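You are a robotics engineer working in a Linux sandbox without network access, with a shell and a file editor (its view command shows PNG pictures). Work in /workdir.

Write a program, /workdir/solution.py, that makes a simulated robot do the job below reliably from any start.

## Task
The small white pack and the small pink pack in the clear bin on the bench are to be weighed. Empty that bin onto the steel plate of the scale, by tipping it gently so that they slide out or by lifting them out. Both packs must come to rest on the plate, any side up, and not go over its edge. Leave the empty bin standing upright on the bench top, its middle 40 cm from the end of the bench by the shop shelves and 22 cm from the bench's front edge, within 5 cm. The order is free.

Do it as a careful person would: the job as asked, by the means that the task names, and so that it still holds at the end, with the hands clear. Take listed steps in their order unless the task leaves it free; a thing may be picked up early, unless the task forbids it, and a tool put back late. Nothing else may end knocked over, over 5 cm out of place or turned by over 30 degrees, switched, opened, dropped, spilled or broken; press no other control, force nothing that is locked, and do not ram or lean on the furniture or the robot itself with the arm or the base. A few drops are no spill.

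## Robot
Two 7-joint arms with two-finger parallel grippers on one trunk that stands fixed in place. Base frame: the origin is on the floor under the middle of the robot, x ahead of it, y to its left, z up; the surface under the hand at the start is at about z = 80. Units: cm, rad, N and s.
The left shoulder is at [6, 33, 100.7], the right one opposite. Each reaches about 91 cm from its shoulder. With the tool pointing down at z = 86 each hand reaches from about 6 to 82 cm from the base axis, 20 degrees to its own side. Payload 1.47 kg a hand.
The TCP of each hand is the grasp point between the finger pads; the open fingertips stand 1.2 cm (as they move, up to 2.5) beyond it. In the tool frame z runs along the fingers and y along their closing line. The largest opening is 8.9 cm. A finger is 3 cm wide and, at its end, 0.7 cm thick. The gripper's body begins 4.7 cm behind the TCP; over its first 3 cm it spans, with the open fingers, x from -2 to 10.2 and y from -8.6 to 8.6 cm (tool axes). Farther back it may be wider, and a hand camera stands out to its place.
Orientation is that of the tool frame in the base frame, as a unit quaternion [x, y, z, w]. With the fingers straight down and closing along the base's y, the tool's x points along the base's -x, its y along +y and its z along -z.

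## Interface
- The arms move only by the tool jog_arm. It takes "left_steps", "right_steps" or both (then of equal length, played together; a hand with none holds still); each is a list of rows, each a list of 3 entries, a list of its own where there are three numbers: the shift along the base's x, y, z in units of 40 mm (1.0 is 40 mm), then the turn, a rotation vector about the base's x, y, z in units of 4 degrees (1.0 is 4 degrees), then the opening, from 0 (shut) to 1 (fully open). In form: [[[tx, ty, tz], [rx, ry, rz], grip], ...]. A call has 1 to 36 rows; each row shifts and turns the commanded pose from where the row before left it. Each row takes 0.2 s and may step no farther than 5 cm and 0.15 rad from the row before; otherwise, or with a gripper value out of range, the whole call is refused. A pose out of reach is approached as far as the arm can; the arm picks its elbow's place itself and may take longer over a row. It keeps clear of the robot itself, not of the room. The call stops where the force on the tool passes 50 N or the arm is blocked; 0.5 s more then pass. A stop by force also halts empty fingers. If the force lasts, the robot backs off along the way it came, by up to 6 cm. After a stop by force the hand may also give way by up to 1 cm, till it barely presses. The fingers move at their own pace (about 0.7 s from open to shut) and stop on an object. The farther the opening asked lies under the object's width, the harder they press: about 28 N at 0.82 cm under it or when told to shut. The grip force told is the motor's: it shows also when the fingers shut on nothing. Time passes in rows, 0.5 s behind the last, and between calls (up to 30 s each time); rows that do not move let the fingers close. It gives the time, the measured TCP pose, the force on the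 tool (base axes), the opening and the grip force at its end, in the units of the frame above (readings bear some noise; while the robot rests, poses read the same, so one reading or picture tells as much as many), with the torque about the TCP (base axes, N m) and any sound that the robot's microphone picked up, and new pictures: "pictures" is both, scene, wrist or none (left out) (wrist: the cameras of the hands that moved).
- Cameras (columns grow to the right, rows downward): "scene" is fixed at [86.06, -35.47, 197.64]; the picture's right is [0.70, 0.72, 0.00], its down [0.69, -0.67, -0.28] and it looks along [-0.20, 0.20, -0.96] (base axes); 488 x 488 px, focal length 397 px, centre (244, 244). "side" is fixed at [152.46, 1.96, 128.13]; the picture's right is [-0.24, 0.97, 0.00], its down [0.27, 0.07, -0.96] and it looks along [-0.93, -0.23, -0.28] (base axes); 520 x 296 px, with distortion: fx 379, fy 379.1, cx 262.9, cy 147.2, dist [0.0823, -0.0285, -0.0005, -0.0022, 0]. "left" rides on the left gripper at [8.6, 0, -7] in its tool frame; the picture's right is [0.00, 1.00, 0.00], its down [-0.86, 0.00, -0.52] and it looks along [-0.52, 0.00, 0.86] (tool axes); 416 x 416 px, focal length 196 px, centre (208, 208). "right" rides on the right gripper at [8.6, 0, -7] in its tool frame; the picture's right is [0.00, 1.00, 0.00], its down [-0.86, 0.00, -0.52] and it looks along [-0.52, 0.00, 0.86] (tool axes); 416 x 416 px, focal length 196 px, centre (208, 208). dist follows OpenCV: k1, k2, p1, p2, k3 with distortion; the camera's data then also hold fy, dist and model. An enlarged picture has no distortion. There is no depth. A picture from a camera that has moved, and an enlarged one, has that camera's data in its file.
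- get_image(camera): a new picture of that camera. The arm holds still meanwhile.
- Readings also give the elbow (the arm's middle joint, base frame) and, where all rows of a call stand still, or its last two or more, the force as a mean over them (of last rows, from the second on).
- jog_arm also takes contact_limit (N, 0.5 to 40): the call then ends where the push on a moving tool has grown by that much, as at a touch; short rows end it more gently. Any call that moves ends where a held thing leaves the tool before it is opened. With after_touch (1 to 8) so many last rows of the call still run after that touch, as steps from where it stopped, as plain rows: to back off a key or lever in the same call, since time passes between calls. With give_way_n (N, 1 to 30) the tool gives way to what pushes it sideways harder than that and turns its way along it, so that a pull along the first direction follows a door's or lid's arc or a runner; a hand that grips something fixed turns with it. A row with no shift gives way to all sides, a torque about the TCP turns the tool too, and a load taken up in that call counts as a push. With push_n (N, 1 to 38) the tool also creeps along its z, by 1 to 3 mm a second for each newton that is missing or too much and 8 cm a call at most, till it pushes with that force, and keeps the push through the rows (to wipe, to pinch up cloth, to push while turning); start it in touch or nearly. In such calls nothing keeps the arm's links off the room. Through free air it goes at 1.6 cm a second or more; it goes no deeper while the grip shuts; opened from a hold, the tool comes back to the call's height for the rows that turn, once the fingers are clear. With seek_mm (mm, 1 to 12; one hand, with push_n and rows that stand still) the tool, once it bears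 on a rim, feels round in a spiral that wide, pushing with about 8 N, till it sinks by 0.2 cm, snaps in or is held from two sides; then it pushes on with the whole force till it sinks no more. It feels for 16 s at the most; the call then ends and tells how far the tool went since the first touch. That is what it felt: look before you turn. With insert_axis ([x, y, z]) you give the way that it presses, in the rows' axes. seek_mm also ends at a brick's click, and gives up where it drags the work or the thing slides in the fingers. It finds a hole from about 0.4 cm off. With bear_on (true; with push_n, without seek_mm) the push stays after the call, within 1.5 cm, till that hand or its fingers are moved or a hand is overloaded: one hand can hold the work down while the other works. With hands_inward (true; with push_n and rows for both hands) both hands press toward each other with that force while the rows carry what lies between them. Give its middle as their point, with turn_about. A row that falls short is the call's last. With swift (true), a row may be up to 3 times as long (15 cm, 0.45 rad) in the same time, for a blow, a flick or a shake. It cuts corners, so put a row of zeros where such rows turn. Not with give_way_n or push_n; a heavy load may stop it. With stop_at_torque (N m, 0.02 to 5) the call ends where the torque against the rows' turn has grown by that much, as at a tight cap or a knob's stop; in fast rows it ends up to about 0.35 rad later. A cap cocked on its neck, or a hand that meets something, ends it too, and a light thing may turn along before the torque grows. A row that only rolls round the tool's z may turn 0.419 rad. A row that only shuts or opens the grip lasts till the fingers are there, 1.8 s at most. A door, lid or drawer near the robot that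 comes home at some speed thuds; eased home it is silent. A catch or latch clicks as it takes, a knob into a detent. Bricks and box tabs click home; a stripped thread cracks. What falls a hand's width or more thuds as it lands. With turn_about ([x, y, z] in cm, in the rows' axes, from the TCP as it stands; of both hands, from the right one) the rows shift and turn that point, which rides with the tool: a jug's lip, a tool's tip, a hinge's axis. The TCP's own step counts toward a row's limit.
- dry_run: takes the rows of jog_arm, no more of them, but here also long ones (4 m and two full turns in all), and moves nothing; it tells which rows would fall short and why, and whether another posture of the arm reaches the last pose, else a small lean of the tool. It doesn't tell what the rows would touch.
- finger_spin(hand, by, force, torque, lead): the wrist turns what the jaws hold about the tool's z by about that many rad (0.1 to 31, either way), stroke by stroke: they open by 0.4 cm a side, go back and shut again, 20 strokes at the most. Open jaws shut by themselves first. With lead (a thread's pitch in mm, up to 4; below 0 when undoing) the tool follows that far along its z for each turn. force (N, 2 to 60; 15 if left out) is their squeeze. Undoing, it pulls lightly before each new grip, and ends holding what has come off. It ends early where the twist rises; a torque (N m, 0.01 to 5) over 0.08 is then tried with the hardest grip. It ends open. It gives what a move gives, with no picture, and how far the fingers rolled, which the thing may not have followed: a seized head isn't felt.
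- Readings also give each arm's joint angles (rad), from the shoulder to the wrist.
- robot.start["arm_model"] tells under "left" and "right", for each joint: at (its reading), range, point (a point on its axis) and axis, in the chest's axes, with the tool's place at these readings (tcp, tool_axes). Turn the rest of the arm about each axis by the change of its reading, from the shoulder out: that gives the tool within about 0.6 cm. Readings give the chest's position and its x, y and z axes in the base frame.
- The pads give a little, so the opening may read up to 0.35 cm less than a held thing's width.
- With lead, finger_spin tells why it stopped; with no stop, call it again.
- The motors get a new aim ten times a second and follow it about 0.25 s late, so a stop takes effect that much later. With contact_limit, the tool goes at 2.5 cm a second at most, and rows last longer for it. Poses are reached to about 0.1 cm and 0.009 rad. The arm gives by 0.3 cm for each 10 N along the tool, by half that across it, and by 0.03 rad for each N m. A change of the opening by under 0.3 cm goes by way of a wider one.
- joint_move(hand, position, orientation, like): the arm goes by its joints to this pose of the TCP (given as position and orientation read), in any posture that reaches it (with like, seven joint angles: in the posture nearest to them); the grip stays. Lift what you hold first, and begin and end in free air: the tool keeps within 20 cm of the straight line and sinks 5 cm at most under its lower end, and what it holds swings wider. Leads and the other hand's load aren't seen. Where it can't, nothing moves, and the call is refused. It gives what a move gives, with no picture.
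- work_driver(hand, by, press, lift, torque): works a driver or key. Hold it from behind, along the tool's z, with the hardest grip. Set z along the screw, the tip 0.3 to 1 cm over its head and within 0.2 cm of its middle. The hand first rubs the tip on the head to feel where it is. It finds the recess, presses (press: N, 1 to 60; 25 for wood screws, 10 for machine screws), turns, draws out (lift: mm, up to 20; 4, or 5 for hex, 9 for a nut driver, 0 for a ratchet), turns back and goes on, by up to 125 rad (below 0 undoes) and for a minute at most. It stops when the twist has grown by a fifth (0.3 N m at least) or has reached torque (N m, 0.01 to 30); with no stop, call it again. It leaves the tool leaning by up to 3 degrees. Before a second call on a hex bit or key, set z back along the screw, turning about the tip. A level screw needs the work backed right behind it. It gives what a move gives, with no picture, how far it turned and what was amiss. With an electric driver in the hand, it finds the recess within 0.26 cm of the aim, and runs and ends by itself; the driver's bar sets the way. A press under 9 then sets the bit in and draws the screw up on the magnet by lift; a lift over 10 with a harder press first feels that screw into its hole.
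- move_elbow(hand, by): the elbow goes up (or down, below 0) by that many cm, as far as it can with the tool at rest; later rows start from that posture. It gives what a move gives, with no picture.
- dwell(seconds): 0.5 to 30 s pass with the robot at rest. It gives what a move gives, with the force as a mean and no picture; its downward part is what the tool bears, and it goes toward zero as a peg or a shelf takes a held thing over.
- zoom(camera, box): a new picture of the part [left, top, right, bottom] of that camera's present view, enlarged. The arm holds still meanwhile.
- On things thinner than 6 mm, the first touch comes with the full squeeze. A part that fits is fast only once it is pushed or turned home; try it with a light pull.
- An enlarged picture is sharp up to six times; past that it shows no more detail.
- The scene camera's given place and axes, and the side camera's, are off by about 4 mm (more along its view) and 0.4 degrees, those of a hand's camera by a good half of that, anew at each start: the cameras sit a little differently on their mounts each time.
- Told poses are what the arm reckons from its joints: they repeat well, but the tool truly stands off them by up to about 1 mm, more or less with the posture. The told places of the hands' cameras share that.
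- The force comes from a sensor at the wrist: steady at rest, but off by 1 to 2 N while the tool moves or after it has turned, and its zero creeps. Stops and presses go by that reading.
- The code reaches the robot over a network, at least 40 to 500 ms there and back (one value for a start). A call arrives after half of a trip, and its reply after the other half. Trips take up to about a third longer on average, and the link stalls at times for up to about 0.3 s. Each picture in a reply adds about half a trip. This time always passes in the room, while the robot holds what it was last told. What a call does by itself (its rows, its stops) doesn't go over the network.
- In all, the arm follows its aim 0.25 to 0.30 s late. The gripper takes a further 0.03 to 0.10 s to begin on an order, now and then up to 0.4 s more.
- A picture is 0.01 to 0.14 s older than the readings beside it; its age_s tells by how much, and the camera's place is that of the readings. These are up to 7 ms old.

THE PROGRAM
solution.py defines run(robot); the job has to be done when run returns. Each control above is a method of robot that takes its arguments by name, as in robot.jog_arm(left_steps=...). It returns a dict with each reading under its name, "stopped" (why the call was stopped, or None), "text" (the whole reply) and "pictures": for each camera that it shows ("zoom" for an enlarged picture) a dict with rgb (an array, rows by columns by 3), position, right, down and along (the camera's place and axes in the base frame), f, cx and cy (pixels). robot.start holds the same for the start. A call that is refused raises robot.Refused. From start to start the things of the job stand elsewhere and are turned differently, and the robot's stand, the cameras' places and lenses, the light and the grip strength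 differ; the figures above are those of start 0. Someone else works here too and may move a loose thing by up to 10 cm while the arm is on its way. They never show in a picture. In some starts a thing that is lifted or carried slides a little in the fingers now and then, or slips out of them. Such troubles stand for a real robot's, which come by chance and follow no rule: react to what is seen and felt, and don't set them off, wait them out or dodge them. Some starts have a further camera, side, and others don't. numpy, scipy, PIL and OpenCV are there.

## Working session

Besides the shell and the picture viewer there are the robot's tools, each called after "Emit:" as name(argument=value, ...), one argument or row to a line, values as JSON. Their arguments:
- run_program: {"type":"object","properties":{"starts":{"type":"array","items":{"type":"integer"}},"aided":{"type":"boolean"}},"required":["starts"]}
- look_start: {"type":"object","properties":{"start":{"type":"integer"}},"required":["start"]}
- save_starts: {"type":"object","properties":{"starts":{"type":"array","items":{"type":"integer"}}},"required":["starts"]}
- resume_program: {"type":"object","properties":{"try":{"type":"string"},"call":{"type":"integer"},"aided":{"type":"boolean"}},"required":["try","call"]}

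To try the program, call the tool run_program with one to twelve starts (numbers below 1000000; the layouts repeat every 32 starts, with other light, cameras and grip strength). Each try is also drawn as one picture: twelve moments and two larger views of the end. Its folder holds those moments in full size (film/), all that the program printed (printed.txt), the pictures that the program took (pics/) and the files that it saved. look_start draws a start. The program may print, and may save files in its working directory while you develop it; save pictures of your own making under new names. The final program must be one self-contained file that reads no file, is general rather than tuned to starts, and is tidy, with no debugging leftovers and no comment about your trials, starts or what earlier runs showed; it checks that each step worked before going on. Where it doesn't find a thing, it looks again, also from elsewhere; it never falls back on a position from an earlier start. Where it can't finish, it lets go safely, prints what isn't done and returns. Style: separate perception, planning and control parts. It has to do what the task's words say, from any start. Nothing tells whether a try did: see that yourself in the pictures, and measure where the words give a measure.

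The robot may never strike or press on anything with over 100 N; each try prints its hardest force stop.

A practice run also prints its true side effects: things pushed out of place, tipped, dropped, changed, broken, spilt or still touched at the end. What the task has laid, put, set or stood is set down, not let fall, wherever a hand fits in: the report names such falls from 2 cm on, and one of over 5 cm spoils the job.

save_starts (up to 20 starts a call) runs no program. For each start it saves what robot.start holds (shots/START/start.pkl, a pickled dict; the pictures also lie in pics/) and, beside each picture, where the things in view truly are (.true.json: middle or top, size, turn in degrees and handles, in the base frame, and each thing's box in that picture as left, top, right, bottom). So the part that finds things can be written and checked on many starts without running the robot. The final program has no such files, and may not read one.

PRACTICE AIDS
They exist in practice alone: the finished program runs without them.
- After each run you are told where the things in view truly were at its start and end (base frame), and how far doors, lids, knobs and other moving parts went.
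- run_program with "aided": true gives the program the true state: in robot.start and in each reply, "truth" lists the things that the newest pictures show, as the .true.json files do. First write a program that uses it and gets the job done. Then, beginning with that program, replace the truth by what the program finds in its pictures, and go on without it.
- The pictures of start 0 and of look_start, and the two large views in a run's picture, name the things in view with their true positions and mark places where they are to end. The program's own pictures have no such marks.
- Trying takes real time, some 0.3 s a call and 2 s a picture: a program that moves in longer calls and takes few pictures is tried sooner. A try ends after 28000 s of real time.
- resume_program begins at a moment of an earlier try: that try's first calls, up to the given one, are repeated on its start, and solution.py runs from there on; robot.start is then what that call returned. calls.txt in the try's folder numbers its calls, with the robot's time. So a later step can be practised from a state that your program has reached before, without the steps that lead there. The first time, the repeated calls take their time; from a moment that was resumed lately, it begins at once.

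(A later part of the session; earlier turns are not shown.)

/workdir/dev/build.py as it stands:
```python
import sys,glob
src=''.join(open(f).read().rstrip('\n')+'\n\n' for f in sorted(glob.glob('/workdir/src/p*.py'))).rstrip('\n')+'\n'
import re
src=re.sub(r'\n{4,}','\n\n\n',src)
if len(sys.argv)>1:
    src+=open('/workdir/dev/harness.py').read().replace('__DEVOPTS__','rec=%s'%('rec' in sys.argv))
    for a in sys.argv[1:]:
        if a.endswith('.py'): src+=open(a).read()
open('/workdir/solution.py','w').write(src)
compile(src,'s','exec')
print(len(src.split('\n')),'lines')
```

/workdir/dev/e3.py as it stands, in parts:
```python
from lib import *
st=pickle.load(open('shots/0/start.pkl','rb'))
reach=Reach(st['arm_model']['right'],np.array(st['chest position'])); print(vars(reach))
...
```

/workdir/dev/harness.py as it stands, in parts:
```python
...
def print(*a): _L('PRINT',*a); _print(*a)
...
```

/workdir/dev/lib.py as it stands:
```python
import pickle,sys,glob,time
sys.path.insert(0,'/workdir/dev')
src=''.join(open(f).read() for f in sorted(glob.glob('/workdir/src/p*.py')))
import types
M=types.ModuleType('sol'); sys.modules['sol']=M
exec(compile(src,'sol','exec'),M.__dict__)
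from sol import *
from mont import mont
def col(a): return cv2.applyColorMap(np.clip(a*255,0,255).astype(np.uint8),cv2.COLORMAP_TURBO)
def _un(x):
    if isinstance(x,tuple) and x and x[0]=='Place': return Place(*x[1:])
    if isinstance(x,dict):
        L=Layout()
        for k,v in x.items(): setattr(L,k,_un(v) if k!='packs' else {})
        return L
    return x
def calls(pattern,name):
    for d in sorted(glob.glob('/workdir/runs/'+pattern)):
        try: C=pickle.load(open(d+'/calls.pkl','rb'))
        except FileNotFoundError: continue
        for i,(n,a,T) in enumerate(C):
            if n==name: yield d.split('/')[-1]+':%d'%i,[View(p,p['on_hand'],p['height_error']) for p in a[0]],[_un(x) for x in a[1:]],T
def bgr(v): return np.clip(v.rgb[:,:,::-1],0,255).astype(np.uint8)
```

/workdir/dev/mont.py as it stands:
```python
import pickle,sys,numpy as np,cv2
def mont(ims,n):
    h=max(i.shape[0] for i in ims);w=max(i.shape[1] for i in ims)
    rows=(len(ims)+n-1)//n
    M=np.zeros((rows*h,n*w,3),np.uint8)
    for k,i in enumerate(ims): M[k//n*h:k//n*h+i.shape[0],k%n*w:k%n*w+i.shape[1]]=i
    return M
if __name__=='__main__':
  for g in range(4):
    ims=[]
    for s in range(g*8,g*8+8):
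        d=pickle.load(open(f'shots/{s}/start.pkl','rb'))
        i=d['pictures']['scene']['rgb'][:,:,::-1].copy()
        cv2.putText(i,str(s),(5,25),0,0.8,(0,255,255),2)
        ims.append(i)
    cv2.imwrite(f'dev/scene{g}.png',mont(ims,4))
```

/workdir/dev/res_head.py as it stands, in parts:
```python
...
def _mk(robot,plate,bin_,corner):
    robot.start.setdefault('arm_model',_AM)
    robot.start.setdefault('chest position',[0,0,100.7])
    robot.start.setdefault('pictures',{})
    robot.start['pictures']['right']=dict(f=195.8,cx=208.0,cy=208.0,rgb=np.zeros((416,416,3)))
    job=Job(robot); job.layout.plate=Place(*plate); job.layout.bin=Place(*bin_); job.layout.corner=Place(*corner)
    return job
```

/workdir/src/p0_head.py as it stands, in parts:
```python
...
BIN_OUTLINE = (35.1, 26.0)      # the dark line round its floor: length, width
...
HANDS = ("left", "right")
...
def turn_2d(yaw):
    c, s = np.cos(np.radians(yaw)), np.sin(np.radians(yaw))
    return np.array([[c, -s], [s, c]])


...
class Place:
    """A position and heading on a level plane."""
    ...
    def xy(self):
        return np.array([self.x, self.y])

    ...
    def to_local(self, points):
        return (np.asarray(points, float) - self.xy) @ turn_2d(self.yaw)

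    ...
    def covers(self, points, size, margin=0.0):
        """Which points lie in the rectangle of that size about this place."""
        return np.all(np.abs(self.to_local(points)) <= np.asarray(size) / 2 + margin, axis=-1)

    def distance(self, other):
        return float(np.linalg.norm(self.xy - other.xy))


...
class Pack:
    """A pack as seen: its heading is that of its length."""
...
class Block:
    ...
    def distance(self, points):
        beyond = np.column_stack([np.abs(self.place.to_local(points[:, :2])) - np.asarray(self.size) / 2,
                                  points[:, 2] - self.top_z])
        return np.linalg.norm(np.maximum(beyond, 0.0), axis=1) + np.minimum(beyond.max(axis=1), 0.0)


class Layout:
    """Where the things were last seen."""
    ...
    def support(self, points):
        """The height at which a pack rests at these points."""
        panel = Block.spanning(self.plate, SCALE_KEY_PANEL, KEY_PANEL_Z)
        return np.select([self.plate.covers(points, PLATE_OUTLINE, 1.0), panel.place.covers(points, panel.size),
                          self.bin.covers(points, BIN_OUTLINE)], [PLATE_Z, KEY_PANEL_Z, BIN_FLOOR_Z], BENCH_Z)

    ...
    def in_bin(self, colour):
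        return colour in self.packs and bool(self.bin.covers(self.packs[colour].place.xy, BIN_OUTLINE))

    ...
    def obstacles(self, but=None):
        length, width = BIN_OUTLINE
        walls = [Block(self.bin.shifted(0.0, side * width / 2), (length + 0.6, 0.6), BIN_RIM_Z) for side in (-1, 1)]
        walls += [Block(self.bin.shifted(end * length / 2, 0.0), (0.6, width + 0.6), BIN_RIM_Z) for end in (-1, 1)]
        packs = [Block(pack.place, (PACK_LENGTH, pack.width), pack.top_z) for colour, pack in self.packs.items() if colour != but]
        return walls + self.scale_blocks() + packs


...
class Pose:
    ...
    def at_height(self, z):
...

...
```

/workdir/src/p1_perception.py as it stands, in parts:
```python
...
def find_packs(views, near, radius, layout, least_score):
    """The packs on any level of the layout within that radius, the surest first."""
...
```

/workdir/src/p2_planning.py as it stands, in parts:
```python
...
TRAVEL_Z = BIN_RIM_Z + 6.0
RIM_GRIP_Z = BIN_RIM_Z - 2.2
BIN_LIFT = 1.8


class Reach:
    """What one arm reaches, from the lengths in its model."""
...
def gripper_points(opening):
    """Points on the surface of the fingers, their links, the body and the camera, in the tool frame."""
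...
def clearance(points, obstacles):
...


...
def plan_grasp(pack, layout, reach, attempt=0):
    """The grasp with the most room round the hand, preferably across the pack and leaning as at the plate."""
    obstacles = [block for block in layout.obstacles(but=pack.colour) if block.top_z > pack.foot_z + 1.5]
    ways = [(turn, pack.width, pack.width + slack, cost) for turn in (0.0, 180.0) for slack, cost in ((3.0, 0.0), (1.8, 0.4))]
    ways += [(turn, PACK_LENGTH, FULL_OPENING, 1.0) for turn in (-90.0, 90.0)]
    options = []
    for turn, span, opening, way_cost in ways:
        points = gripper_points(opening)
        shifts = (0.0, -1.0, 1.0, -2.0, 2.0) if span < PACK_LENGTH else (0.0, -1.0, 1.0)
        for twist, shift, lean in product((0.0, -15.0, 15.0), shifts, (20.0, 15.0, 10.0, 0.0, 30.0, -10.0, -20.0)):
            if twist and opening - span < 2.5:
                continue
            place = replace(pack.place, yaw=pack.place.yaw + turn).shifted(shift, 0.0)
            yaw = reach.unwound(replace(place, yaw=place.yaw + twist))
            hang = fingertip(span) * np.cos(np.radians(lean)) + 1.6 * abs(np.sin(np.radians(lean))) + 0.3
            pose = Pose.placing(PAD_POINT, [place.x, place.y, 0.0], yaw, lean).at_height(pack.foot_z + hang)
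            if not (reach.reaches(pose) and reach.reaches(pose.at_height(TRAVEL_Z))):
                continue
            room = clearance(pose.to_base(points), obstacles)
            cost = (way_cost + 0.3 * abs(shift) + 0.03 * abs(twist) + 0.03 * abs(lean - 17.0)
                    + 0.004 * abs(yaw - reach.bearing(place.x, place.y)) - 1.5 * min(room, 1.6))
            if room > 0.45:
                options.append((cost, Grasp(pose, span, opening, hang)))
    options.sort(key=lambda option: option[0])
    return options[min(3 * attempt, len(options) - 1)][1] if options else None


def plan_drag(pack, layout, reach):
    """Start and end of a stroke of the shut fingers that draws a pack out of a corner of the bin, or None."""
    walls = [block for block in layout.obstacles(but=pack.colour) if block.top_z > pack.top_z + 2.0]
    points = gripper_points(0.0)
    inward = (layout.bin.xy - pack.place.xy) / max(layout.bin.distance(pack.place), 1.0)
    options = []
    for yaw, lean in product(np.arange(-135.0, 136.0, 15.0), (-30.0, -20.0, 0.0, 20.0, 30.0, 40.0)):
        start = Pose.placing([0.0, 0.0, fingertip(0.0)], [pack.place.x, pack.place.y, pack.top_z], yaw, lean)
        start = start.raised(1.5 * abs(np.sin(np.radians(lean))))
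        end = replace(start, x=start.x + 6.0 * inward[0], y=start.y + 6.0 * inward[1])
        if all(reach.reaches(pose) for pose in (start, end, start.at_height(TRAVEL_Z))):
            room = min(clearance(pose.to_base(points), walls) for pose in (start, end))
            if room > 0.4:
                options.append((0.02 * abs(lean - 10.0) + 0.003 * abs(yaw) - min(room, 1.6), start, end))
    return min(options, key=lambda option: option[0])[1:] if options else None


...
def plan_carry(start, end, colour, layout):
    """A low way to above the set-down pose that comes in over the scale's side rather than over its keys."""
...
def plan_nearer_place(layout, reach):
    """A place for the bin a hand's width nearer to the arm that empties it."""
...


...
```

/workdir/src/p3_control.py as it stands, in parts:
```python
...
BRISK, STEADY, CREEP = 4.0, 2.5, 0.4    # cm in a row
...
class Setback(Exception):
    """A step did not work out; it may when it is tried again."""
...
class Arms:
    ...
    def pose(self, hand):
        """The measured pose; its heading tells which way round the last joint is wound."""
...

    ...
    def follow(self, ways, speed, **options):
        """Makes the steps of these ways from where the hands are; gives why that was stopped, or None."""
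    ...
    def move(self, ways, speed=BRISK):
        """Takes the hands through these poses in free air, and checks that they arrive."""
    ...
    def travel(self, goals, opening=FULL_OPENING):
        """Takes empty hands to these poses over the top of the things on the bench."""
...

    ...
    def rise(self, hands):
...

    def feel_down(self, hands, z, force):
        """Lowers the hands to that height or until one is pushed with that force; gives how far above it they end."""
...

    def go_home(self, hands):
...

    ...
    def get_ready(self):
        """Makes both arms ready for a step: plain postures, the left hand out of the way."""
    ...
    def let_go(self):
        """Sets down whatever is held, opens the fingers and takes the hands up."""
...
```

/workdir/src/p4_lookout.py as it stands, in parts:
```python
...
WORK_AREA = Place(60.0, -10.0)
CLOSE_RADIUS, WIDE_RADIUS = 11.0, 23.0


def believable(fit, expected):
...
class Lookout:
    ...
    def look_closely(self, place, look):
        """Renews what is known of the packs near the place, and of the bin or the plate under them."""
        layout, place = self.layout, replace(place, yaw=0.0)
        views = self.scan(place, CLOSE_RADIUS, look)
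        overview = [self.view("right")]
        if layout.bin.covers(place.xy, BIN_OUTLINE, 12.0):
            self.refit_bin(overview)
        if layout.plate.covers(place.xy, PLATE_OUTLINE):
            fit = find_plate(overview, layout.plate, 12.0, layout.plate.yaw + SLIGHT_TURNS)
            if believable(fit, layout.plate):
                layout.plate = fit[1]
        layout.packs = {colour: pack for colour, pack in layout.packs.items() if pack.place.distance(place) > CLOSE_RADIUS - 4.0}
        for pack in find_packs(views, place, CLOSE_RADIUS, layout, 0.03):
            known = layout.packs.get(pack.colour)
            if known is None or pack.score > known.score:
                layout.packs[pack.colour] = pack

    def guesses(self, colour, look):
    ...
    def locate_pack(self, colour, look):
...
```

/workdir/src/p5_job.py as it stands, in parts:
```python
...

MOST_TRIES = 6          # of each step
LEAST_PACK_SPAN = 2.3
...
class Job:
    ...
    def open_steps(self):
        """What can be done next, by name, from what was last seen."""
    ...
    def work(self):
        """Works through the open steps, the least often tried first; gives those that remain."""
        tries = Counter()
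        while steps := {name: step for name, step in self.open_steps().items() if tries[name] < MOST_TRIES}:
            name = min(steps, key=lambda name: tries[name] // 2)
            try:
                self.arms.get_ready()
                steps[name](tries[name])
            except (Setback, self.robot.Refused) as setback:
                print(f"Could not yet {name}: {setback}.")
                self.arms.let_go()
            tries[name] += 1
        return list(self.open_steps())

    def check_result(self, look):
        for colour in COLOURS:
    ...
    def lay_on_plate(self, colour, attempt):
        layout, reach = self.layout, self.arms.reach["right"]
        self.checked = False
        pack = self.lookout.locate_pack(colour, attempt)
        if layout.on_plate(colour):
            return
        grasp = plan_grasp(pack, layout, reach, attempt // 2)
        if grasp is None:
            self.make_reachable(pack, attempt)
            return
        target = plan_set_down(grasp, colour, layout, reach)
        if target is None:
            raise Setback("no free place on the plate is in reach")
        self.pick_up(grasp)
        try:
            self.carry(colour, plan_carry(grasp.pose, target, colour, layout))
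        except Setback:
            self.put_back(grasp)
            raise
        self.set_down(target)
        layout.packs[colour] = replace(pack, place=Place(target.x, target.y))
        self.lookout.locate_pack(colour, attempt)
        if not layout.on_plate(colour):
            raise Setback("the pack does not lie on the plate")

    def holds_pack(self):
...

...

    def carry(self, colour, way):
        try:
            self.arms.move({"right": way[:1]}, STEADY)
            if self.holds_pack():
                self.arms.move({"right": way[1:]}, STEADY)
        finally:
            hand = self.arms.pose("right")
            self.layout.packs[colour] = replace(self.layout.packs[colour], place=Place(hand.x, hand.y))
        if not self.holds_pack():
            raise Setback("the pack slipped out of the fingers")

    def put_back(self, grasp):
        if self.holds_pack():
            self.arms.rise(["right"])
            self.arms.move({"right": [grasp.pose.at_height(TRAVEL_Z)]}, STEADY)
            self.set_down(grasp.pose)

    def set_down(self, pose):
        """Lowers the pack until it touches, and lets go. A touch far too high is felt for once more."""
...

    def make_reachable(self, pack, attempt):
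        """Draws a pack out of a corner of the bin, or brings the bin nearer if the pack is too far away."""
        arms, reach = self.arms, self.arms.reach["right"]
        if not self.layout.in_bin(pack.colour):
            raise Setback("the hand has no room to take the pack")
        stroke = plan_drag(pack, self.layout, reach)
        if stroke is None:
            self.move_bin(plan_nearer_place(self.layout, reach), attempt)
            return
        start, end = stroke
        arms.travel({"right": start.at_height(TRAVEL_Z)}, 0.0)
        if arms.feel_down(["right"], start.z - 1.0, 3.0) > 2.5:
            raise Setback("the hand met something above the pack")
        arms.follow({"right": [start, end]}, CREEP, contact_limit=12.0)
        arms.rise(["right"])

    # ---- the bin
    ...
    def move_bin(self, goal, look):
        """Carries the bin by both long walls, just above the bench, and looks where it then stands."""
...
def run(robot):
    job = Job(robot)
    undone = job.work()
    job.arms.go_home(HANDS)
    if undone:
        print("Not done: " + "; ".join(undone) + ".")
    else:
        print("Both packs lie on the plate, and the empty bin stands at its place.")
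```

```bash
cd /workdir && python - <<'E'
import re
def sub(path,a,b):
    s=open(path).read(); assert s.count(a)==1,(path,a,s.count(a)); open(path,'w').write(s.replace(a,b))
P='src/p2_planning.py'
sub(P,'''    """Start and end of a stroke of the shut fingers that draws a pack out of a corner of the bin, or None."""
    walls = [block for block in layout.obstacles(but=pack.colour) if block.top_z > pack.top_z + 2.0]
    points = gripper_points(0.0)
    inward = (layout.bin.xy - pack.place.xy) / max(layout.bin.distance(pack.place), 1.0)
    options = []
''','''    """Start and end of a stroke of the shut fingers that draws a hemmed-in pack into the open, or None."""
    walls = [block for block in layout.obstacles(but=pack.colour) if block.top_z > pack.top_z + 2.0]
    corners = np.column_stack([pack.corners, np.full(4, pack.top_z)])
    strokes = [np.append(turn_2d(heading) @ [DRAG_LENGTH, 0.0], 0.0) for heading in range(0, 360, 20)]
    strokes = [stroke for stroke in strokes if abs(layout.support(pack.place.xy + stroke[:2]) - pack.foot_z) < 0.1]
    if not strokes or clearance(corners, walls) > DRAG_LENGTH:
        return None
    dx, dy, _ = max(strokes, key=lambda stroke: sum(clearance(corners + part * stroke, walls) for part in (0.3, 0.6, 1.0)))
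    points = gripper_points(0.0)
    options = []
''')
sub(P,"end = replace(start, x=start.x + 6.0 * inward[0], y=start.y + 6.0 * inward[1])","end = replace(start, x=start.x + dx, y=start.y + dy)")
sub(P,"BIN_LIFT = 1.8\n","BIN_LIFT = 1.8\nDRAG_LENGTH = 6.0\n")

L='src/p4_lookout.py'
sub(L,'''        for pack in find_packs(views, place, CLOSE_RADIUS, layout, 0.03):
            known = layout.packs.get(pack.colour)
            if known is None or pack.score > known.score:
                layout.packs[pack.colour] = pack
''','''        surest = {pack.colour: pack for pack in reversed(find_packs(views, place, CLOSE_RADIUS, layout, FAINT_PACK))}
        for colour, pack in surest.items():
            if colour not in layout.packs or pack.score > min(layout.packs[colour].score, PLAIN_PACK):
                layout.packs[colour] = pack
''')
sub(L,"CLOSE_RADIUS, WIDE_RADIUS = 11.0, 23.0\n","CLOSE_RADIUS, WIDE_RADIUS = 11.0, 23.0\nFAINT_PACK, PLAIN_PACK = 0.03, 0.12     # scores in a close look\n")

J='src/p5_job.py'
sub(J,"MOST_TRIES = 6 ","MOST_TRIES = 8 ")
sub(J,'''            try:
                self.arms.get_ready()
                steps[name](tries[name])
            except (Setback, self.robot.Refused) as setback:
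                print(f"Could not yet {name}: {setback}.")
                self.arms.let_go()
            tries[name] += 1
        return list(self.open_steps())
''','''            if not (self.succeeds("get ready", self.arms.get_ready) and self.succeeds(name, steps[name], tries[name])):
                self.succeeds("let go", self.arms.let_go)
            tries[name] += 1
        self.succeeds("take the hands back", self.arms.go_home, HANDS)
        return list(self.open_steps())

    def succeeds(self, name, action, *arguments):
        try:
            action(*arguments)
        except (Setback, self.robot.Refused) as setback:
            print(f"Could not {name} this time: {setback}.")
            return False
        return True
''')
sub(J,'''        try:
            self.carry(colour, plan_carry(grasp.pose, target, colour, layout))
        except Setback:
            self.put_back(grasp)
            raise
        self.set_down(target)
        layout.packs[colour] = replace(pack, place=Place(target.x, target.y))
        self.lookout.locate_pack(colour, attempt)
''','''        if self.succeeds(f"carry the {colour} pack", self.carry, plan_carry(grasp.pose, target, colour, layout)):
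            self.set_down(target)
        elif self.holds_pack():
            self.put_back(grasp)
        hand = self.arms.pose("right")
        layout.packs[colour] = replace(pack, place=Place(hand.x, hand.y))
        self.lookout.locate_pack(colour, attempt)
''')
sub(J,'''    def carry(self, colour, way):
        try:
            self.arms.move({"right": way[:1]}, STEADY)
            if self.holds_pack():
                self.arms.move({"right": way[1:]}, STEADY)
        finally:
            hand = self.arms.pose("right")
            self.layout.packs[colour] = replace(self.layout.packs[colour], place=Place(hand.x, hand.y))
        if not self.holds_pack():
            raise Setback("the pack slipped out of the fingers")

    def put_back(self, grasp):
        if self.holds_pack():
            self.arms.rise(["right"])
            self.arms.move({"right": [grasp.pose.at_height(TRAVEL_Z)]}, STEADY)
            self.set_down(grasp.pose)
''','''    def carry(self, way):
        for leg in (way[:1], way[1:]):
            self.arms.move({"right": leg}, STEADY)
            if not self.holds_pack():
                raise Setback("it slipped out of the fingers")

    def put_back(self, grasp):
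        self.arms.rise(["right"])
        self.arms.move({"right": [grasp.pose.at_height(TRAVEL_Z)]}, STEADY)
        self.set_down(grasp.pose)
''')
sub(J,'''        """Draws a pack out of a corner of the bin, or brings the bin nearer if the pack is too far away."""
        arms, reach = self.arms, self.arms.reach["right"]
        if not self.layout.in_bin(pack.colour):
            raise Setback("the hand has no room to take the pack")
        stroke = plan_drag(pack, self.layout, reach)
        if stroke is None:
            self.move_bin(plan_nearer_place(self.layout, reach), attempt)
            return
        start, end = stroke
        arms.travel({"right": start.at_height(TRAVEL_Z)}, 0.0)
        if arms.feel_down(["right"], start.z - 1.0, 3.0) > 2.5:
            raise Setback("the hand met something above the pack")
        arms.follow({"right": [start, end]}, CREEP, contact_limit=12.0)
        arms.rise(["right"])
''','''        """Draws a hemmed-in pack into the open, or brings the bin nearer if the pack is too far away."""
        reach = self.arms.reach["right"]
        if stroke := plan_drag(pack, self.layout, reach):
            self.drag(*stroke)
        elif self.layout.in_bin(pack.colour):
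            self.move_bin(plan_nearer_place(self.layout, reach), attempt)
        else:
            raise Setback("the hand has no room to take the pack")

    def drag(self, start, end):
        arms = self.arms
        arms.travel({"right": start.at_height(TRAVEL_Z)}, 0.0)
        if not 0.2 < arms.feel_down(["right"], start.z - 1.5, 3.0) < 3.5:
            raise Setback("the fingertips did not come down on the pack")
        arms.follow({"right": [start, end]}, CREEP, push_n=5.0, insert_axis=[0.0, 0.0, -1.0])
        arms.rise(["right"])
''')
sub(J,'''    job = Job(robot)
    undone = job.work()
    job.arms.go_home(HANDS)
''','''    undone = Job(robot).work()
''')
E
cat > dev/e8.py <<'E'
from lib import *
st=pickle.load(open('shots/0/start.pkl','rb'))
reach=Reach(st['arm_model']['right'],np.array(st['chest position']))
L=Layout(); rng=np.random.default_rng(1); n=0; res=Counter()
while n<150:
    L.plate=Place(rng.choice([73,78,83]),rng.choice([-39,-44,-49])); L.bin=Place(L.plate.x+rng.uniform(-37,-28),L.plate.y+rng.uniform(37,55))
    if n%3: p=Pack('pink',Place(L.bin.x+rng.uniform(-16,16),L.bin.y+rng.uniform(-12,12),rng.uniform(-90,90)),4.7,80.4,83.4,1)
    else: p=Pack('pink',Place(L.plate.x+rng.uniform(-25,0),L.plate.y+rng.uniform(17,28),rng.uniform(-90,90)),4.7,80.0,83.0,1)
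    L.packs={'pink':p}
    if abs(L.support(p.place.xy)-p.foot_z)>0.1 or clearance(np.column_stack([p.corners,[82]*4]),L.obstacles('pink'))<0.0: continue
    if (p.foot_z<80.2)==bool(L.bin.covers(p.corners,BIN_OUTLINE).any()) or (p.foot_z>80.2 and not L.bin.covers(p.corners,BIN_OUTLINE).all()): continue
    n+=1; hist=[]
    for k in range(4):
        g=plan_grasp(p,L,reach)
        if g: hist.append('grasp'); break
        d=plan_drag(p,L,reach)
        if not d: hist.append('none'); break
        hist.append('drag'); p=replace(p,place=Place(p.place.x+d[1].x-d[0].x,p.place.y+d[1].y-d[0].y,p.place.yaw)); L.packs={'pink':p}
    res[('bin' if p.foot_z>80.2 else 'gap',*hist)]+=1
    if hist[-1]!='grasp': print(hist,p.foot_z,'bin',L.bin.to_local(p.place.xy).round(1),'plate',L.plate.to_local(p.place.xy).round(1),round(p.place.yaw),p.place.xy.round())
print(res)
E
python dev/e8.py
```

```text
['drag', 'none'] 80.0 bin [29.6 -6.7] plate [-1.8 30.9] 75 [ 81. -13.]
['none'] 80.0 bin [ 21.2 -14.1] plate [-7.1 27.6] 47 [ 76. -11.]
['none'] 80.0 bin [ 13.1 -20.4] plate [-23.3  18. ] 60 [ 55. -21.]
Counter({('bin', 'grasp'): 92, ('gap', 'grasp'): 36, ('gap', 'drag', 'grasp'): 9, ('bin', 'drag', 'grasp'): 8, ('gap', 'drag', 'drag', 'grasp'): 2, ('gap', 'none'): 2, ('gap', 'drag', 'none'): 1})
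```

```bash
cd /workdir && sed -i 's/(20.0, 15.0, 10.0, 0.0, 30.0, -10.0, -20.0)):/GRASP_LEANS):/; s/^DRAG_LENGTH = 6.0/DRAG_LENGTH = 6.0\nGRASP_LEANS = (20.0, 15.0, 10.0, 0.0, 30.0, -10.0, -20.0, 45.0)/' src/p2_planning.py && python dev/e8.py; python - <<'E'
import sys; sys.path.insert(0,'/workdir/dev')
from lib import *
st=pickle.load(open('/workdir/shots/0/start.pkl','rb'))
reach=Reach(st['arm_model']['right'],np.array(st['chest position'])); print(vars(reach))
L=Layout(); L.plate=Place(78,-44); L.bin=Place(49.9,6.8)
p=Pack('white',Place(38.8,2.3,-15),4.7,80.4,83.4,1); L.packs={'white':p}
print(plan_grasp(p,L,reach))
E
grep -n "plan_grasp None" -B4 runs/012_start11/log.txt | cut -c1-200
```

```text
['none'] 80.0 bin [ 21.2 -14.1] plate [-7.1 27.6] 47 [ 76. -11.]
['none'] 80.0 bin [ 13.1 -20.4] plate [-23.3  18. ] 60 [ 55. -21.]
Counter({('bin', 'grasp'): 95, ('gap', 'grasp'): 37, ('gap', 'drag', 'grasp'): 9, ('bin', 'drag', 'grasp'): 5, ('gap', 'drag', 'drag', 'grasp'): 2, ('gap', 'none'): 2})
{'shoulder': array([  6.01, -32.98, 100.7 ]), 'stretch': np.float64(64.89217115693853), 'hand_length': np.float64(24.679505), 'wrist_offset': np.float64(7.598517374839977), 'sense': 1.0}
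Grasp(pose=Pose(x=np.float64(37.04179652508879), y=np.float64(2.8176380902050417), z=np.float64(83.22562818977987), yaw=180.0, lean=10.0, roll=0.0), span=4.7, opening=7.7, hang=np.float64(2.8256281897798674))
122-82 zoom {'camera': 'right', 'box': [140.0, 75.9, 308.2, 244.1]}
123-83 get_image {'camera': 'right'}
124-  * find_bin [0.60, (49.8,7.0,0.6)] 0.7s
125-  * find_packs [white(38.8,2.3,-15.0) w4.7 z80.4 s0.17] 0.4s
126:  * plan_grasp None 0.9s
```

```bash
cd /workdir && python dev/build.py dev rec dev/inj_a.py
```

```text
1402 lines
```

Emit:
run_program(
  starts=[9,14,16,17],
  aided=true,
)

```text
start 9: the program ran to its end; ended at 339 s after 174 calls; force stops 0; side effects: none; picture: runs/014_start9/film.png
truly, at the start (base frame, cm): milk biscuit pack middle [40.3, -12.0, 81.9], turned -90.0 degrees; scale platter top [78.0, -49.0, 89.1], turned -90.0 degrees; peach biscuit pack middle [53.3, -12.0, 81.9], turned -90.0 degrees; rose cake bin middle [46.2, -12.0, 86.2], turned -90.0 degrees; weighing bench top [36.0, -26.0, 80.0], turned -90.0 degrees; bars key middle [59.2, -36.9, 88.0], slid to -0.0 (shut 0.0, open 0.3); bags key middle [59.2, -41.8, 88.0], slid to -0.0 (shut 0.0, open 0.3); crackers key middle [59.2, -46.8, 88.0], slid to -0.0 (shut 0.0, open 0.3); calculator middle [33.3, -50.0, 81.0], turned -90.0 degrees; tare key middle [59.2, -51.7, 88.0], slid to -0.0 (shut 0.0, open 0.3); print key middle [59.2, -56.7, 88.0], slid to -0.0 (shut 0.0, open 0.3)
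truly, at the end (base frame, cm): milk biscuit pack middle [75.2, -53.7, 90.6], turned -90.0 degrees; scale platter top [78.0, -49.0, 89.1], turned -90.0 degrees; peach biscuit pack middle [76.1, -44.0, 90.6], turned -40.0 degrees; rose cake bin middle [43.9, 23.9, 86.2], turned -89.0 degrees; weighing bench top [36.0, -26.0, 80.0], turned -90.0 degrees; bars key middle [59.2, -36.9, 88.0], slid to -0.0 (shut 0.0, open 0.3); bags key middle [59.2, -41.8, 88.0], slid to -0.0 (shut 0.0, open 0.3); crackers key middle [59.2, -46.8, 88.0], slid to -0.0 (shut 0.0, open 0.3); tare key middle [59.2, -51.7, 88.0], slid to -0.0 (shut 0.0, open 0.3); calculator middle [33.3, -50.0, 81.0], turned -90.0 degrees; print key middle [59.2, -56.7, 88.0], slid to -0.0 (shut 0.0, open 0.3)
truly, parts that move: bars key slides from 0 (shut) to 3 (open) mm: -0 at the start, -0 to -0 on the way, -0 at the end; bags key slides from 0 (shut) to 3 (open) mm: -0 at the start, -0 to -0 on the way, -0 at the end; crackers key slides from 0 (shut) to 3 (open) mm: -0 at the start, -0 to -0 on the way, -0 at the end; tare key slides from 0 (shut) to 3 (open) mm: -0 at the start, -0 to -0 on the way, -0 at the end; print key slides from 0 (shut) to 3 (open) mm: -0 at the start, -0 to -0 on the way, -0 at the end; scale power switch slides from 0 (shut) to 24 (open) mm: 24 at the start, 24 to 24 on the way, 24 at the end; scale platter slides from -2 (shut) to 6 (open) mm: 0 at the start, 0 to 0.1 on the way, 0 at the end; label roll lid turns from 0 (shut) to 105 (open) degrees: -0 at the start, -0 to -0 on the way, -0 at the end
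Could not carry the pink pack this time: a move was stopped: the held thing left the tool.
Could not lay the pink pack on the plate this time: the pack does not lie on the plate.
Could not carry the pink pack this time: a move was stopped: the held thing left the tool.
Could not lay the pink pack on the plate this time: the pack does not lie on the plate.
Could not stand the bin at its place this time: the carrying was stopped: the held thing left the tool.
Both packs lie on the plate, and the empty bin stands at its place.

start 14: the program ran to its end; ended at 412 s after 228 calls; force stops 0; side effects: none; picture: runs/014_start14/film.png
truly, at the start (base frame, cm): milk biscuit pack middle [40.6, -2.0, 81.9], turned -90.0 degrees; scale platter top [78.0, -39.0, 89.1], turned -90.0 degrees; peach biscuit pack middle [53.6, -2.0, 81.9], turned -90.0 degrees; rose cake bin middle [46.5, -2.0, 86.2], turned -90.0 degrees; weighing bench top [36.0, -16.0, 80.0], turned -90.0 degrees; bars key middle [59.2, -26.9, 88.0], slid to -0.0 (shut 0.0, open 0.3); bags key middle [59.2, -31.8, 88.0], slid to -0.0 (shut 0.0, open 0.3); calculator middle [33.6, -40.0, 81.0], turned -90.0 degrees; crackers key middle [59.2, -36.8, 88.0], slid to -0.0 (shut 0.0, open 0.3); tare key middle [59.2, -41.7, 88.0], slid to -0.0 (shut 0.0, open 0.3)
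truly, at the end (base frame, cm): milk biscuit pack middle [75.8, -44.3, 90.6], turned 178.0 degrees; scale platter top [78.0, -39.0, 89.1], turned -90.0 degrees; peach biscuit pack middle [75.8, -33.4, 91.5], turned 19.0 degrees; rose cake bin middle [44.1, 34.2, 86.2], turned -90.0 degrees; weighing bench top [36.0, -16.0, 80.0], turned -90.0 degrees; bars key middle [59.2, -26.9, 88.0], slid to -0.0 (shut 0.0, open 0.3); bags key middle [59.2, -31.8, 88.0], slid to -0.0 (shut 0.0, open 0.3); crackers key middle [59.2, -36.8, 88.0], slid to -0.0 (shut 0.0, open 0.3); tare key middle [59.2, -41.7, 88.0], slid to -0.0 (shut 0.0, open 0.3); calculator middle [33.6, -40.0, 81.0], turned -90.0 degrees; print key middle [59.2, -46.7, 88.0], slid to -0.0 (shut 0.0, open 0.3); scale power switch middle [60.4, -51.3, 88.5], slid to 2.4 (shut 0.0, open 2.4); price scale middle [76.1, -44.0, 99.2], turned -90.0 degrees
truly, parts that move: bars key slides from 0 (shut) to 3 (open) mm: -0 at the start, -0 to -0 on the way, -0 at the end; bags key slides from 0 (shut) to 3 (open) mm: -0 at the start, -0 to -0 on the way, -0 at the end; crackers key slides from 0 (shut) to 3 (open) mm: -0 at the start, -0 to -0 on the way, -0 at the end; tare key slides from 0 (shut) to 3 (open) mm: -0 at the start, -0 to -0 on the way, -0 at the end; print key slides from 0 (shut) to 3 (open) mm: -0 at the start, -0 to -0 on the way, -0 at the end; scale power switch slides from 0 (shut) to 24 (open) mm: 24 at the start, 24 to 24 on the way, 24 at the end; scale platter slides from -2 (shut) to 6 (open) mm: 0 at the start, 0 to 0.1 on the way, 0 at the end; label roll lid turns from 0 (shut) to 105 (open) degrees: -0 at the start, -0 to -0 on the way, -0 at the end
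Could not carry the pink pack this time: a move was stopped: the held thing left the tool.
Could not lay the pink pack on the plate this time: the pack does not lie on the plate.
Could not carry the pink pack this time: a move was stopped: the held thing left the tool.
Could not lay the pink pack on the plate this time: the pack does not lie on the plate.
Could not lay the pink pack on the plate this time: the right hand did not get to its pose.
Could not stand the bin at its place this time: the carrying was stopped: the held thing left the tool.
Both packs lie on the plate, and the empty bin stands at its place.

start 16: the program ran to its end; ended at 882 s after 629 calls; force stops 0; side effects: peach milk was dropped, not set down; milk was dropped, not set down; picture: runs/014_start16/film.png
truly, at the start (base frame, cm): milk biscuit pack middle [44.0, 12.1, 81.9], turned -90.0 degrees; scale platter top [78.0, -39.0, 89.1], turned -90.0 degrees; peach biscuit pack middle [57.0, 12.1, 81.9], turned -90.0 degrees; rose cake bin middle [49.9, 12.1, 86.2], turned -90.0 degrees; weighing bench top [36.0, -16.0, 80.0], turned -90.0 degrees; bars key middle [59.2, -26.8, 88.0], slid to -0.0 (shut 0.0, open 0.3); bags key middle [59.2, -31.8, 88.0], slid to -0.0 (shut 0.0, open 0.3); calculator middle [37.0, -25.9, 81.0], turned -90.0 degrees; crackers key middle [59.2, -36.7, 88.0], slid to -0.0 (shut 0.0, open 0.3); tare key middle [59.2, -41.7, 88.0], slid to -0.0 (shut 0.0, open 0.3); print key middle [59.2, -46.6, 88.0], slid to -0.0 (shut 0.0, open 0.3)
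truly, at the end (base frame, cm): milk biscuit pack middle [78.1, -49.4, 91.5], turned 18.0 degrees; scale platter top [78.0, -39.0, 89.1], turned -90.0 degrees; peach biscuit pack middle [75.6, -44.0, 90.6], turned -90.0 degrees; rose cake bin middle [43.3, 34.2, 86.2], turned -91.0 degrees; weighing bench top [36.0, -16.0, 80.0], turned -90.0 degrees; bars key middle [59.2, -26.9, 88.0], slid to -0.0 (shut 0.0, open 0.3); bags key middle [59.2, -31.8, 88.0], slid to -0.0 (shut 0.0, open 0.3); crackers key middle [59.2, -36.8, 88.0], slid to -0.0 (shut 0.0, open 0.3); calculator middle [37.0, -25.9, 81.0], turned -90.0 degrees; tare key middle [59.2, -41.7, 88.0], slid to -0.0 (shut 0.0, open 0.3); print key middle [59.2, -46.7, 88.0], slid to -0.0 (shut 0.0, open 0.3); scale power switch middle [60.4, -51.3, 88.5], slid to 2.4 (shut 0.0, open 2.4); price scale middle [76.1, -44.0, 99.2], turned -90.0 degrees
truly, parts that move: bars key slides from 0 (shut) to 3 (open) mm: -0 at the start, -0 to -0 on the way, -0 at the end; bags key slides from 0 (shut) to 3 (open) mm: -0 at the start, -0 to -0 on the way, -0 at the end; crackers key slides from 0 (shut) to 3 (open) mm: -0 at the start, -0 to -0 on the way, -0 at the end; tare key slides from 0 (shut) to 3 (open) mm: -0 at the start, -0 to -0 on the way, -0 at the end; print key slides from 0 (shut) to 3 (open) mm: -0 at the start, -0 to -0 on the way, -0 at the end; scale power switch slides from 0 (shut) to 24 (open) mm: 24 at the start, 24 to 24 on the way, 24 at the end; scale platter slides from -2 (shut) to 6 (open) mm: 0 at the start, 0 to 0.1 on the way, 0 at the end; label roll lid turns from 0 (shut) to 105 (open) degrees: -0 at the start, -0 to -0 on the way, -0 at the end
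Could not lay the pink pack on the plate this time: the fingers did not close on the pack.
Could not carry the pink pack this time: a move was stopped: the held thing left the tool.
Could not lay the pink pack on the plate this time: the pack does not lie on the plate.
Could not carry the white pack this time: a move was stopped: the held thing left the tool.
Could not lay the white pack on the plate this time: the white pack does not show.
Could not lay the white pack on the plate this time: the white pack does not show.
Could not lay the white pack on the plate this time: the white pack does not show.
Could not lay the white pack on the plate this time: the white pack does not show.
Could not stand the bin at its place this time: the fingers did not close on both walls.
Could not stand the bin at its place this time: the carrying was stopped: the held thing left the tool.
Could not lay the white pack on the plate this time: the white pack does not show.
Both packs lie on the plate, and the empty bin stands at its place.

start 17: the program ran to its end; ended at 393 s after 248 calls; force stops 0; side effects: none; picture: runs/014_start17/film.png
truly, at the start (base frame, cm): milk biscuit pack middle [39.0, -7.4, 81.9], turned -90.0 degrees; scale platter top [73.0, -49.0, 89.1], turned -90.0 degrees; peach biscuit pack middle [52.0, -7.4, 81.9], turned -90.0 degrees; rose cake bin middle [44.9, -7.4, 86.2], turned -90.0 degrees; weighing bench top [31.0, -26.0, 80.0], turned -90.0 degrees; bars key middle [54.2, -36.9, 88.0], slid to -0.0 (shut 0.0, open 0.3); bags key middle [54.2, -41.8, 88.0], slid to -0.0 (shut 0.0, open 0.3); crackers key middle [54.2, -46.8, 88.0], slid to -0.0 (shut 0.0, open 0.3); tare key middle [54.2, -51.7, 88.0], slid to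 -0.0 (shut 0.0, open 0.3); calculator middle [32.0, -45.4, 81.0], turned -90.0 degrees; print key middle [54.2, -56.7, 88.0], slid to -0.0 (shut 0.0, open 0.3); price scale middle [71.1, -54.0, 99.2], turned -90.0 degrees; scale power switch middle [55.4, -61.3, 88.5], slid to 2.4 (shut 0.0, open 2.4); scale platter middle [73.0, -49.0, 88.9], slid to 0.0 (shut -0.2, open 0.6)
truly, at the end (base frame, cm): milk biscuit pack middle [67.8, -37.3, 90.6], turned -91.0 degrees; scale platter top [73.0, -49.0, 89.1], turned -90.0 degrees; peach biscuit pack middle [71.8, -46.7, 90.6], turned -90.0 degrees; rose cake bin middle [38.6, 24.2, 86.2], turned -90.0 degrees; weighing bench top [31.0, -26.0, 80.0], turned -90.0 degrees; bars key middle [54.2, -36.9, 88.0], slid to -0.0 (shut 0.0, open 0.3); bags key middle [54.2, -41.8, 88.0], slid to -0.0 (shut 0.0, open 0.3); crackers key middle [54.2, -46.8, 88.0], slid to -0.0 (shut 0.0, open 0.3); tare key middle [54.2, -51.7, 88.0], slid to -0.0 (shut 0.0, open 0.3); calculator middle [32.0, -45.4, 81.0], turned -90.0 degrees; print key middle [54.2, -56.7, 88.0], slid to -0.0 (shut 0.0, open 0.3); scale power switch middle [55.4, -61.3, 88.5], slid to 2.4 (shut 0.0, open 2.4); price scale middle [71.1, -54.0, 99.2], turned -90.0 degrees
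truly, parts that move: bars key slides from 0 (shut) to 3 (open) mm: -0 at the start, -0 to -0 on the way, -0 at the end; bags key slides from 0 (shut) to 3 (open) mm: -0 at the start, -0 to -0 on the way, -0 at the end; crackers key slides from 0 (shut) to 3 (open) mm: -0 at the start, -0 to -0 on the way, -0 at the end; tare key slides from 0 (shut) to 3 (open) mm: -0 at the start, -0 to -0 on the way, -0 at the end; print key slides from 0 (shut) to 3 (open) mm: -0 at the start, -0 to -0 on the way, -0 at the end; scale power switch slides from 0 (shut) to 24 (open) mm: 24 at the start, 24 to 24 on the way, 24 at the end; scale platter slides from -2 (shut) to 6 (open) mm: 0 at the start, 0 to 0.4 on the way, 0 at the end; label roll lid turns from 0 (shut) to 105 (open) degrees: -0 at the start, -0 to -0 on the way, -0 at the end
Could not lay the pink pack on the plate this time: the hand met something above the pack.
Could not carry the pink pack this time: a move was stopped: the held thing left the tool.
Could not lay the pink pack on the plate this time: the pack does not lie on the plate.
Could not carry the white pack this time: a move was stopped: the held thing left the tool.
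Could not lay the white pack on the plate this time: a hand was stopped on its way up.
Could not stand the bin at its place this time: the carrying was stopped: the held thing left the tool.
Both packs lie on the plate, and the empty bin stands at its place.
```

```bash
cd /workdir && grep -n "did not get to its pose" -B14 -A6 runs/014_start14/log.txt | cut -c1-200; echo ======; grep -n "stopped on its way up" -B14 -A6 runs/014_start17/log.txt | cut -c1-200
```

```text
178-121 jog_arm 231.0  ('r', 1, [44.49, -8.65, 82.81], 7.36, [-0.4, -0.1, 0.0], [0.9, 0.3, -0.2, 2.1, -0.3, 0.9, -0.9])
179-  TRUTH [('peac', [44.6, -8.9, 82.8], 14.0, 89)]
180-122 jog_arm 233.4  ('r', 8, [44.6, -8.57, 96.78], 7.36, [0.2, 0.0, -0.6], [0.9, 0.1, -0.2, 2.0, -0.3, 1.3, -1.0])
181-  TRUTH [('peac', [44.7, -8.8, 96.8], 13.0, 89)]
182-123 jog_arm 238.2  ('r', 20, [75.64, -33.21, 93.99], 7.36, [0.0, -0.1, -1.8], [0.3, 0.7, -0.3, 1.3, -0.1, 1.0, -2.2])
183-  TRUTH [('peac', [75.8, -33.4, 94.0], 37.0, 89)]
184-124 jog_arm 240.8 {'contact_limit': 3.0} ('r', 10, [75.68, -33.21, 91.5], 7.36, [0.0, -0.3, 0.6], [0.3, 0.7, -0.3, 1.3, -0.1, 0.9, -2.2])
185-     >> stopped in row 10 (right hand): the force on the tool changed by as much as was asked; the commanded pose now lies on the row's line, as far along as the tool got
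186-  TRUTH [('peac', [75.8, -33.4, 91.5], 36.0, 89)]
187-125 jog_arm 242.0  ('r', 1, [75.63, -33.19, 91.46], 8.88, [-0.2, -0.3, 0.1], [0.3, 0.7, -0.3, 1.3, -0.1, 0.9, -2.2])
188-  TRUTH [('peac', [75.8, -33.4, 91.5], 19.0, 90)]
189-126 jog_arm 243.8  ('r', 5, [75.6, -33.24, 98.41], 8.88, [0.0, -0.4, -0.2], [0.2, 0.6, -0.3, 1.2, -0.1, 1.1, -2.3])
190-127 jog_arm 246.0  ('r', 23, [74.62, -34.25, 100.74], 8.88, [0.1, 0.1, 1.2], [0.1, 1.0, -0.3, 0.5, 0.1, 1.7, -1.8])
191-     >> right hand out of reach, approached as far as the arm can: row 7 (row 7: the arm is stretched; short by 0.5 cm and 0.105 rad)
192:PRINT Could not lay the pink pack on the plate this time: the right hand did not get to its pose.
193-128 jog_arm 250.4  ('r', 18, [40.06, -2.23, 108.14], 8.88, [-0.3, 1.0, 2.4], [0.6, -0.3, 0.2, 2.1, -0.3, 1.0, 1.0])
194-129 get_image {'camera': 'right'}
195-  * find_bin [0.81, (46.7,-2.2,0.0)] 0.6s
196-  * plan_rim_leans {'left': 10.0, 'right': 10.0} 0.0s
197-130 jog_arm 254.6  ('l', 12, [46.53, 10.88, 106.39], 8.88, [-0.1, -0.3, 0.8], [0.3, -0.2, 0.2, 2.0, -0.0, 1.2, 0.5]) ('r', 12, [46.6, -15.25, 106.44], 8.88, [-0.2, 0.8, 2.9], [0.5, -0.2, -0.0, 2.1
198-131 get_image {'camera': 'left'}
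======
87-56 jog_arm 89.5  ('r', 4, [38.71, -6.78, 98.41], 7.68, [-0.2, 0.1, 0.0], [0.1, -0.4, 0.6, 2.4, 0.0, 0.9, 0.7])
88-57 jog_arm 97.3 {'contact_limit': 6.0} ('r', 36, [38.66, -6.75, 84.38], 7.68, [0.1, 0.0, 0.0], [-0.0, -0.1, 0.7, 2.6, -0.3, 0.4, 1.0])
89-58 jog_arm 98.7 {'contact_limit': 6.0} ('r', 4, [38.66, -6.77, 83.22], 7.68, [0.0, -0.1, 0.1], [-0.0, -0.0, 0.7, 2.6, -0.4, 0.4, 1.1])
90-59 jog_arm 100.4  ('r', 1, [38.68, -6.77, 83.24], 4.75, [0.2, -0.2, 0.1], [-0.0, -0.0, 0.7, 2.6, -0.4, 0.4, 1.1])
91-  TRUTH [('milk', [39.0, -6.8, 81.9], -90.0, 90)]
92-60 jog_arm 102.4  ('r', 7, [38.68, -6.82, 94.45], 4.75, [0.2, -0.2, -0.5], [0.1, -0.3, 0.6, 2.5, 0.0, 0.8, 0.7])
93-  TRUTH [('milk', [39.0, -6.8, 93.1], -90.0, 90)]
94-61 jog_arm 107.4  ('r', 22, [67.76, -39.15, 94.37], 7.11, [0.1, -0.3, -0.1], [-0.3, 0.3, 0.2, 1.7, -0.0, 0.8, -0.1])
95-  TRUTH [('milk', [67.7, -37.3, 90.6], -88.0, 90)]
96-62 jog_arm 108.8  ('r', 1, [67.87, -39.21, 94.79], 0.0, [0.0, -0.5, 4.5], [-0.3, 0.3, 0.2, 1.7, -0.1, 0.8, -0.1])
97-INJ slip at [67.87, -39.21, 94.79]
98-PRINT Could not carry the white pack this time: a move was stopped: the held thing left the tool.
99-63 jog_arm 110.0  ('r', 4, [67.74, -39.21, 95.76], 0.0, [-0.1, -0.5, -0.1], [-0.3, 0.3, 0.2, 1.7, -0.0, 0.8, -0.1])
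100-     >> stopped in row 4 (right hand): the held thing left the tool; the commanded pose is now the measured one
101:PRINT Could not lay the white pack on the plate this time: a hand was stopped on its way up.
102-64 jog_arm 111.2  ('r', 1, [67.78, -39.15, 95.84], 2.47, [0.2, -0.2, 0.2], [-0.3, 0.3, 0.2, 1.7, -0.0, 0.8, -0.1])
103-65 jog_arm 112.6  ('r', 4, [67.78, -39.14, 98.44], 2.47, [0.1, -0.2, -0.1], [-0.3, 0.3, 0.2, 1.7, -0.0, 0.9, -0.1])
104-66 jog_arm 115.8  ('r', 13, [33.67, -13.9, 107.94], 8.89, [0.1, -0.3, 0.0], [0.1, -0.9, 0.5, 2.5, 0.2, 1.1, 0.4])
105-67 zoom {'camera': 'right', 'box': [39.0, 18.9, 303.0, 282.9]}
106-68 jog_arm 117.5  ('r', 5, [26.82, -8.02, 108.06], 8.89, [0.2, -0.3, 0.2], [0.1, -1.0, 0.6, 2.4, 0.3, 1.2, 0.6])
107-69 zoom {'camera': 'right', 'box': [67.9, 0.5, 337.5, 270.1]}
```

```bash
cd /workdir && grep -E "find_packs|TRUTH|PRINT|INJ" runs/014_start16/log.txt | cut -c1-170 | sed -n 1,60p
```

```text
  TRUTH [('milk', [44.0, 12.1, 81.9], -90.0, 90), ('peac', [57.0, 12.1, 81.9], -90.0, 90), ('rose', [49.9, 12.1, 86.2], -90.0, 0)]
  * find_packs [pink(56.7,12.5,0.0) w4.7 z80.4 s0.34, white(44.0,12.2,0.0) w4.7 z80.4 s0.19] 0.7s
  * find_packs [pink(56.7,12.2,0.0) w4.7 z80.4 s0.45] 0.3s
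INJ packshift 5.5 2.3
PRINT Could not lay the pink pack on the plate this time: the fingers did not close on the pack.
  * find_packs [pink(57.0,12.5,0.0) w4.7 z80.4 s0.59] 0.4s
  TRUTH [('peac', [57.0, 12.5, 81.9], -90.0, 90)]
  TRUTH [('peac', [56.9, 12.5, 93.1], -90.0, 90)]
  TRUTH [('peac', [63.3, 2.9, 81.9], -79.0, 90)]
INJ slip at [63.12, -2.57, 97.72]
PRINT Could not carry the pink pack this time: a move was stopped: the held thing left the tool.
  * find_packs [pink(63.1,3.2,10.0) w4.7 z80.4 s0.50] 0.4s
  * find_packs [pink(63.1,3.2,10.0) w4.7 z80.4 s0.50] 0.4s
PRINT Could not lay the pink pack on the plate this time: the pack does not lie on the plate.
  * find_packs [white(43.7,12.5,0.0) w4.7 z80.4 s0.27] 0.5s
  TRUTH [('milk', [44.1, 12.5, 81.9], -90.0, 90)]
  TRUTH [('milk', [44.1, 12.5, 93.0], -90.0, 90)]
  TRUTH [('milk', [53.5, -6.9, 82.4], -155.0, 90)]
INJ slip at [58.7, -5.52, 97.71]
PRINT Could not carry the white pack this time: a move was stopped: the held thing left the tool.
  * find_packs [pink(63.2,3.2,10.0) w4.7 z80.4 s0.40] 0.4s
  * find_packs [pink(63.2,3.0,10.0) w4.7 z80.4 s0.35, white(53.0,-6.8,20.0) w3.0 z80.0 s0.02] 2.1s
  * find_packs [pink(63.0,3.2,15.0) w4.7 z80.4 s0.08] 0.3s
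  * find_packs [white(53.5,-6.6,20.0) w3.0 z80.0 s0.04] 1.5s
  * find_packs [pink(63.0,3.1,15.0) w4.7 z80.4 s0.13] 0.3s
  * find_packs [pink(63.0,3.0,10.0) w4.7 z80.4 s0.31, white(53.5,-7.0,25.0) w3.0 z80.0 s0.03] 0.8s
  * find_packs [pink(63.0,3.2,15.0) w4.7 z80.4 s0.09] 0.4s
  * find_packs [pink(63.1,3.2,15.0) w4.7 z80.4 s0.43] 0.7s
  * find_packs [] 0.7s
  * find_packs [] 1.1s
  * find_packs [] 1.3s
PRINT Could not lay the white pack on the plate this time: the white pack does not show.
  * find_packs [pink(63.3,3.2,5.0) w4.7 z80.4 s0.30, white(53.8,-7.0,10.0) w3.0 z80.0 s0.04] 0.8s
  * find_packs [pink(62.8,3.7,25.0) w4.7 z80.4 s0.09] 0.3s
  * find_packs [] 0.6s
  * find_packs [pink(62.9,3.0,10.0) w4.7 z80.4 s0.48] 0.7s
  * find_packs [white(53.2,-6.6,25.0) w3.0 z80.0 s0.00] 1.4s
  * find_packs [pink(63.0,3.4,15.0) w4.7 z80.4 s0.13] 0.3s
  * find_packs [pink(63.2,3.2,10.0) w4.7 z80.4 s0.39] 1.9s
  * find_packs [] 1.5s
  * find_packs [] 1.8s
PRINT Could not lay the white pack on the plate this time: the white pack does not show.
  * find_packs [pink(63.0,3.1,10.0) w4.7 z80.4 s0.56] 0.4s
  TRUTH [('peac', [58.8, 6.6, 81.9], -79.0, 90)]
  * find_packs [pink(58.7,6.6,10.0) w4.7 z80.4 s0.57] 0.3s
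  * find_packs [pink(58.5,6.6,15.0) w4.7 z80.4 s0.52] 0.4s
  TRUTH [('peac', [55.9, 11.7, 81.9], -79.0, 89)]
  * find_packs [pink(55.7,11.7,10.0) w4.7 z80.4 s0.50, white(53.5,-6.8,25.0) w3.0 z80.0 s0.05] 0.9s
  * find_packs [] 0.3s
  * find_packs [pink(55.6,11.9,10.0) w4.7 z80.4 s0.26] 0.7s
  * find_packs [pink(55.9,12.0,10.0) w4.7 z80.4 s0.50] 0.8s
  * find_packs [pink(55.5,11.4,15.0) w4.7 z80.4 s0.07, white(53.7,-6.4,30.0) w3.0 z80.0 s0.05] 1.5s
  * find_packs [] 0.3s
  * find_packs [pink(57.2,13.0,-75.0) w4.7 z80.4 s0.13, white(53.0,-6.5,20.0) w3.0 z80.0 s-0.00] 2.1s
  * find_packs [white(53.7,-6.3,25.0) w3.0 z80.0 s0.04] 0.4s
  TRUTH [('milk', [53.4, -6.3, 82.4], 58.0, 90)]
  TRUTH [('milk', [53.4, -6.3, 97.1], 17.0, 91)]
  TRUTH [('milk', [76.5, -43.9, 93.9], -51.0, 90), ('roun', [72.0, -76.0, 81.0], -78.0, 90)]
  TRUTH [('milk', [76.5, -44.0, 91.5], -45.0, 90)]
  TRUTH [('milk', [76.5, -44.0, 91.5], 19.0, 90)]
```

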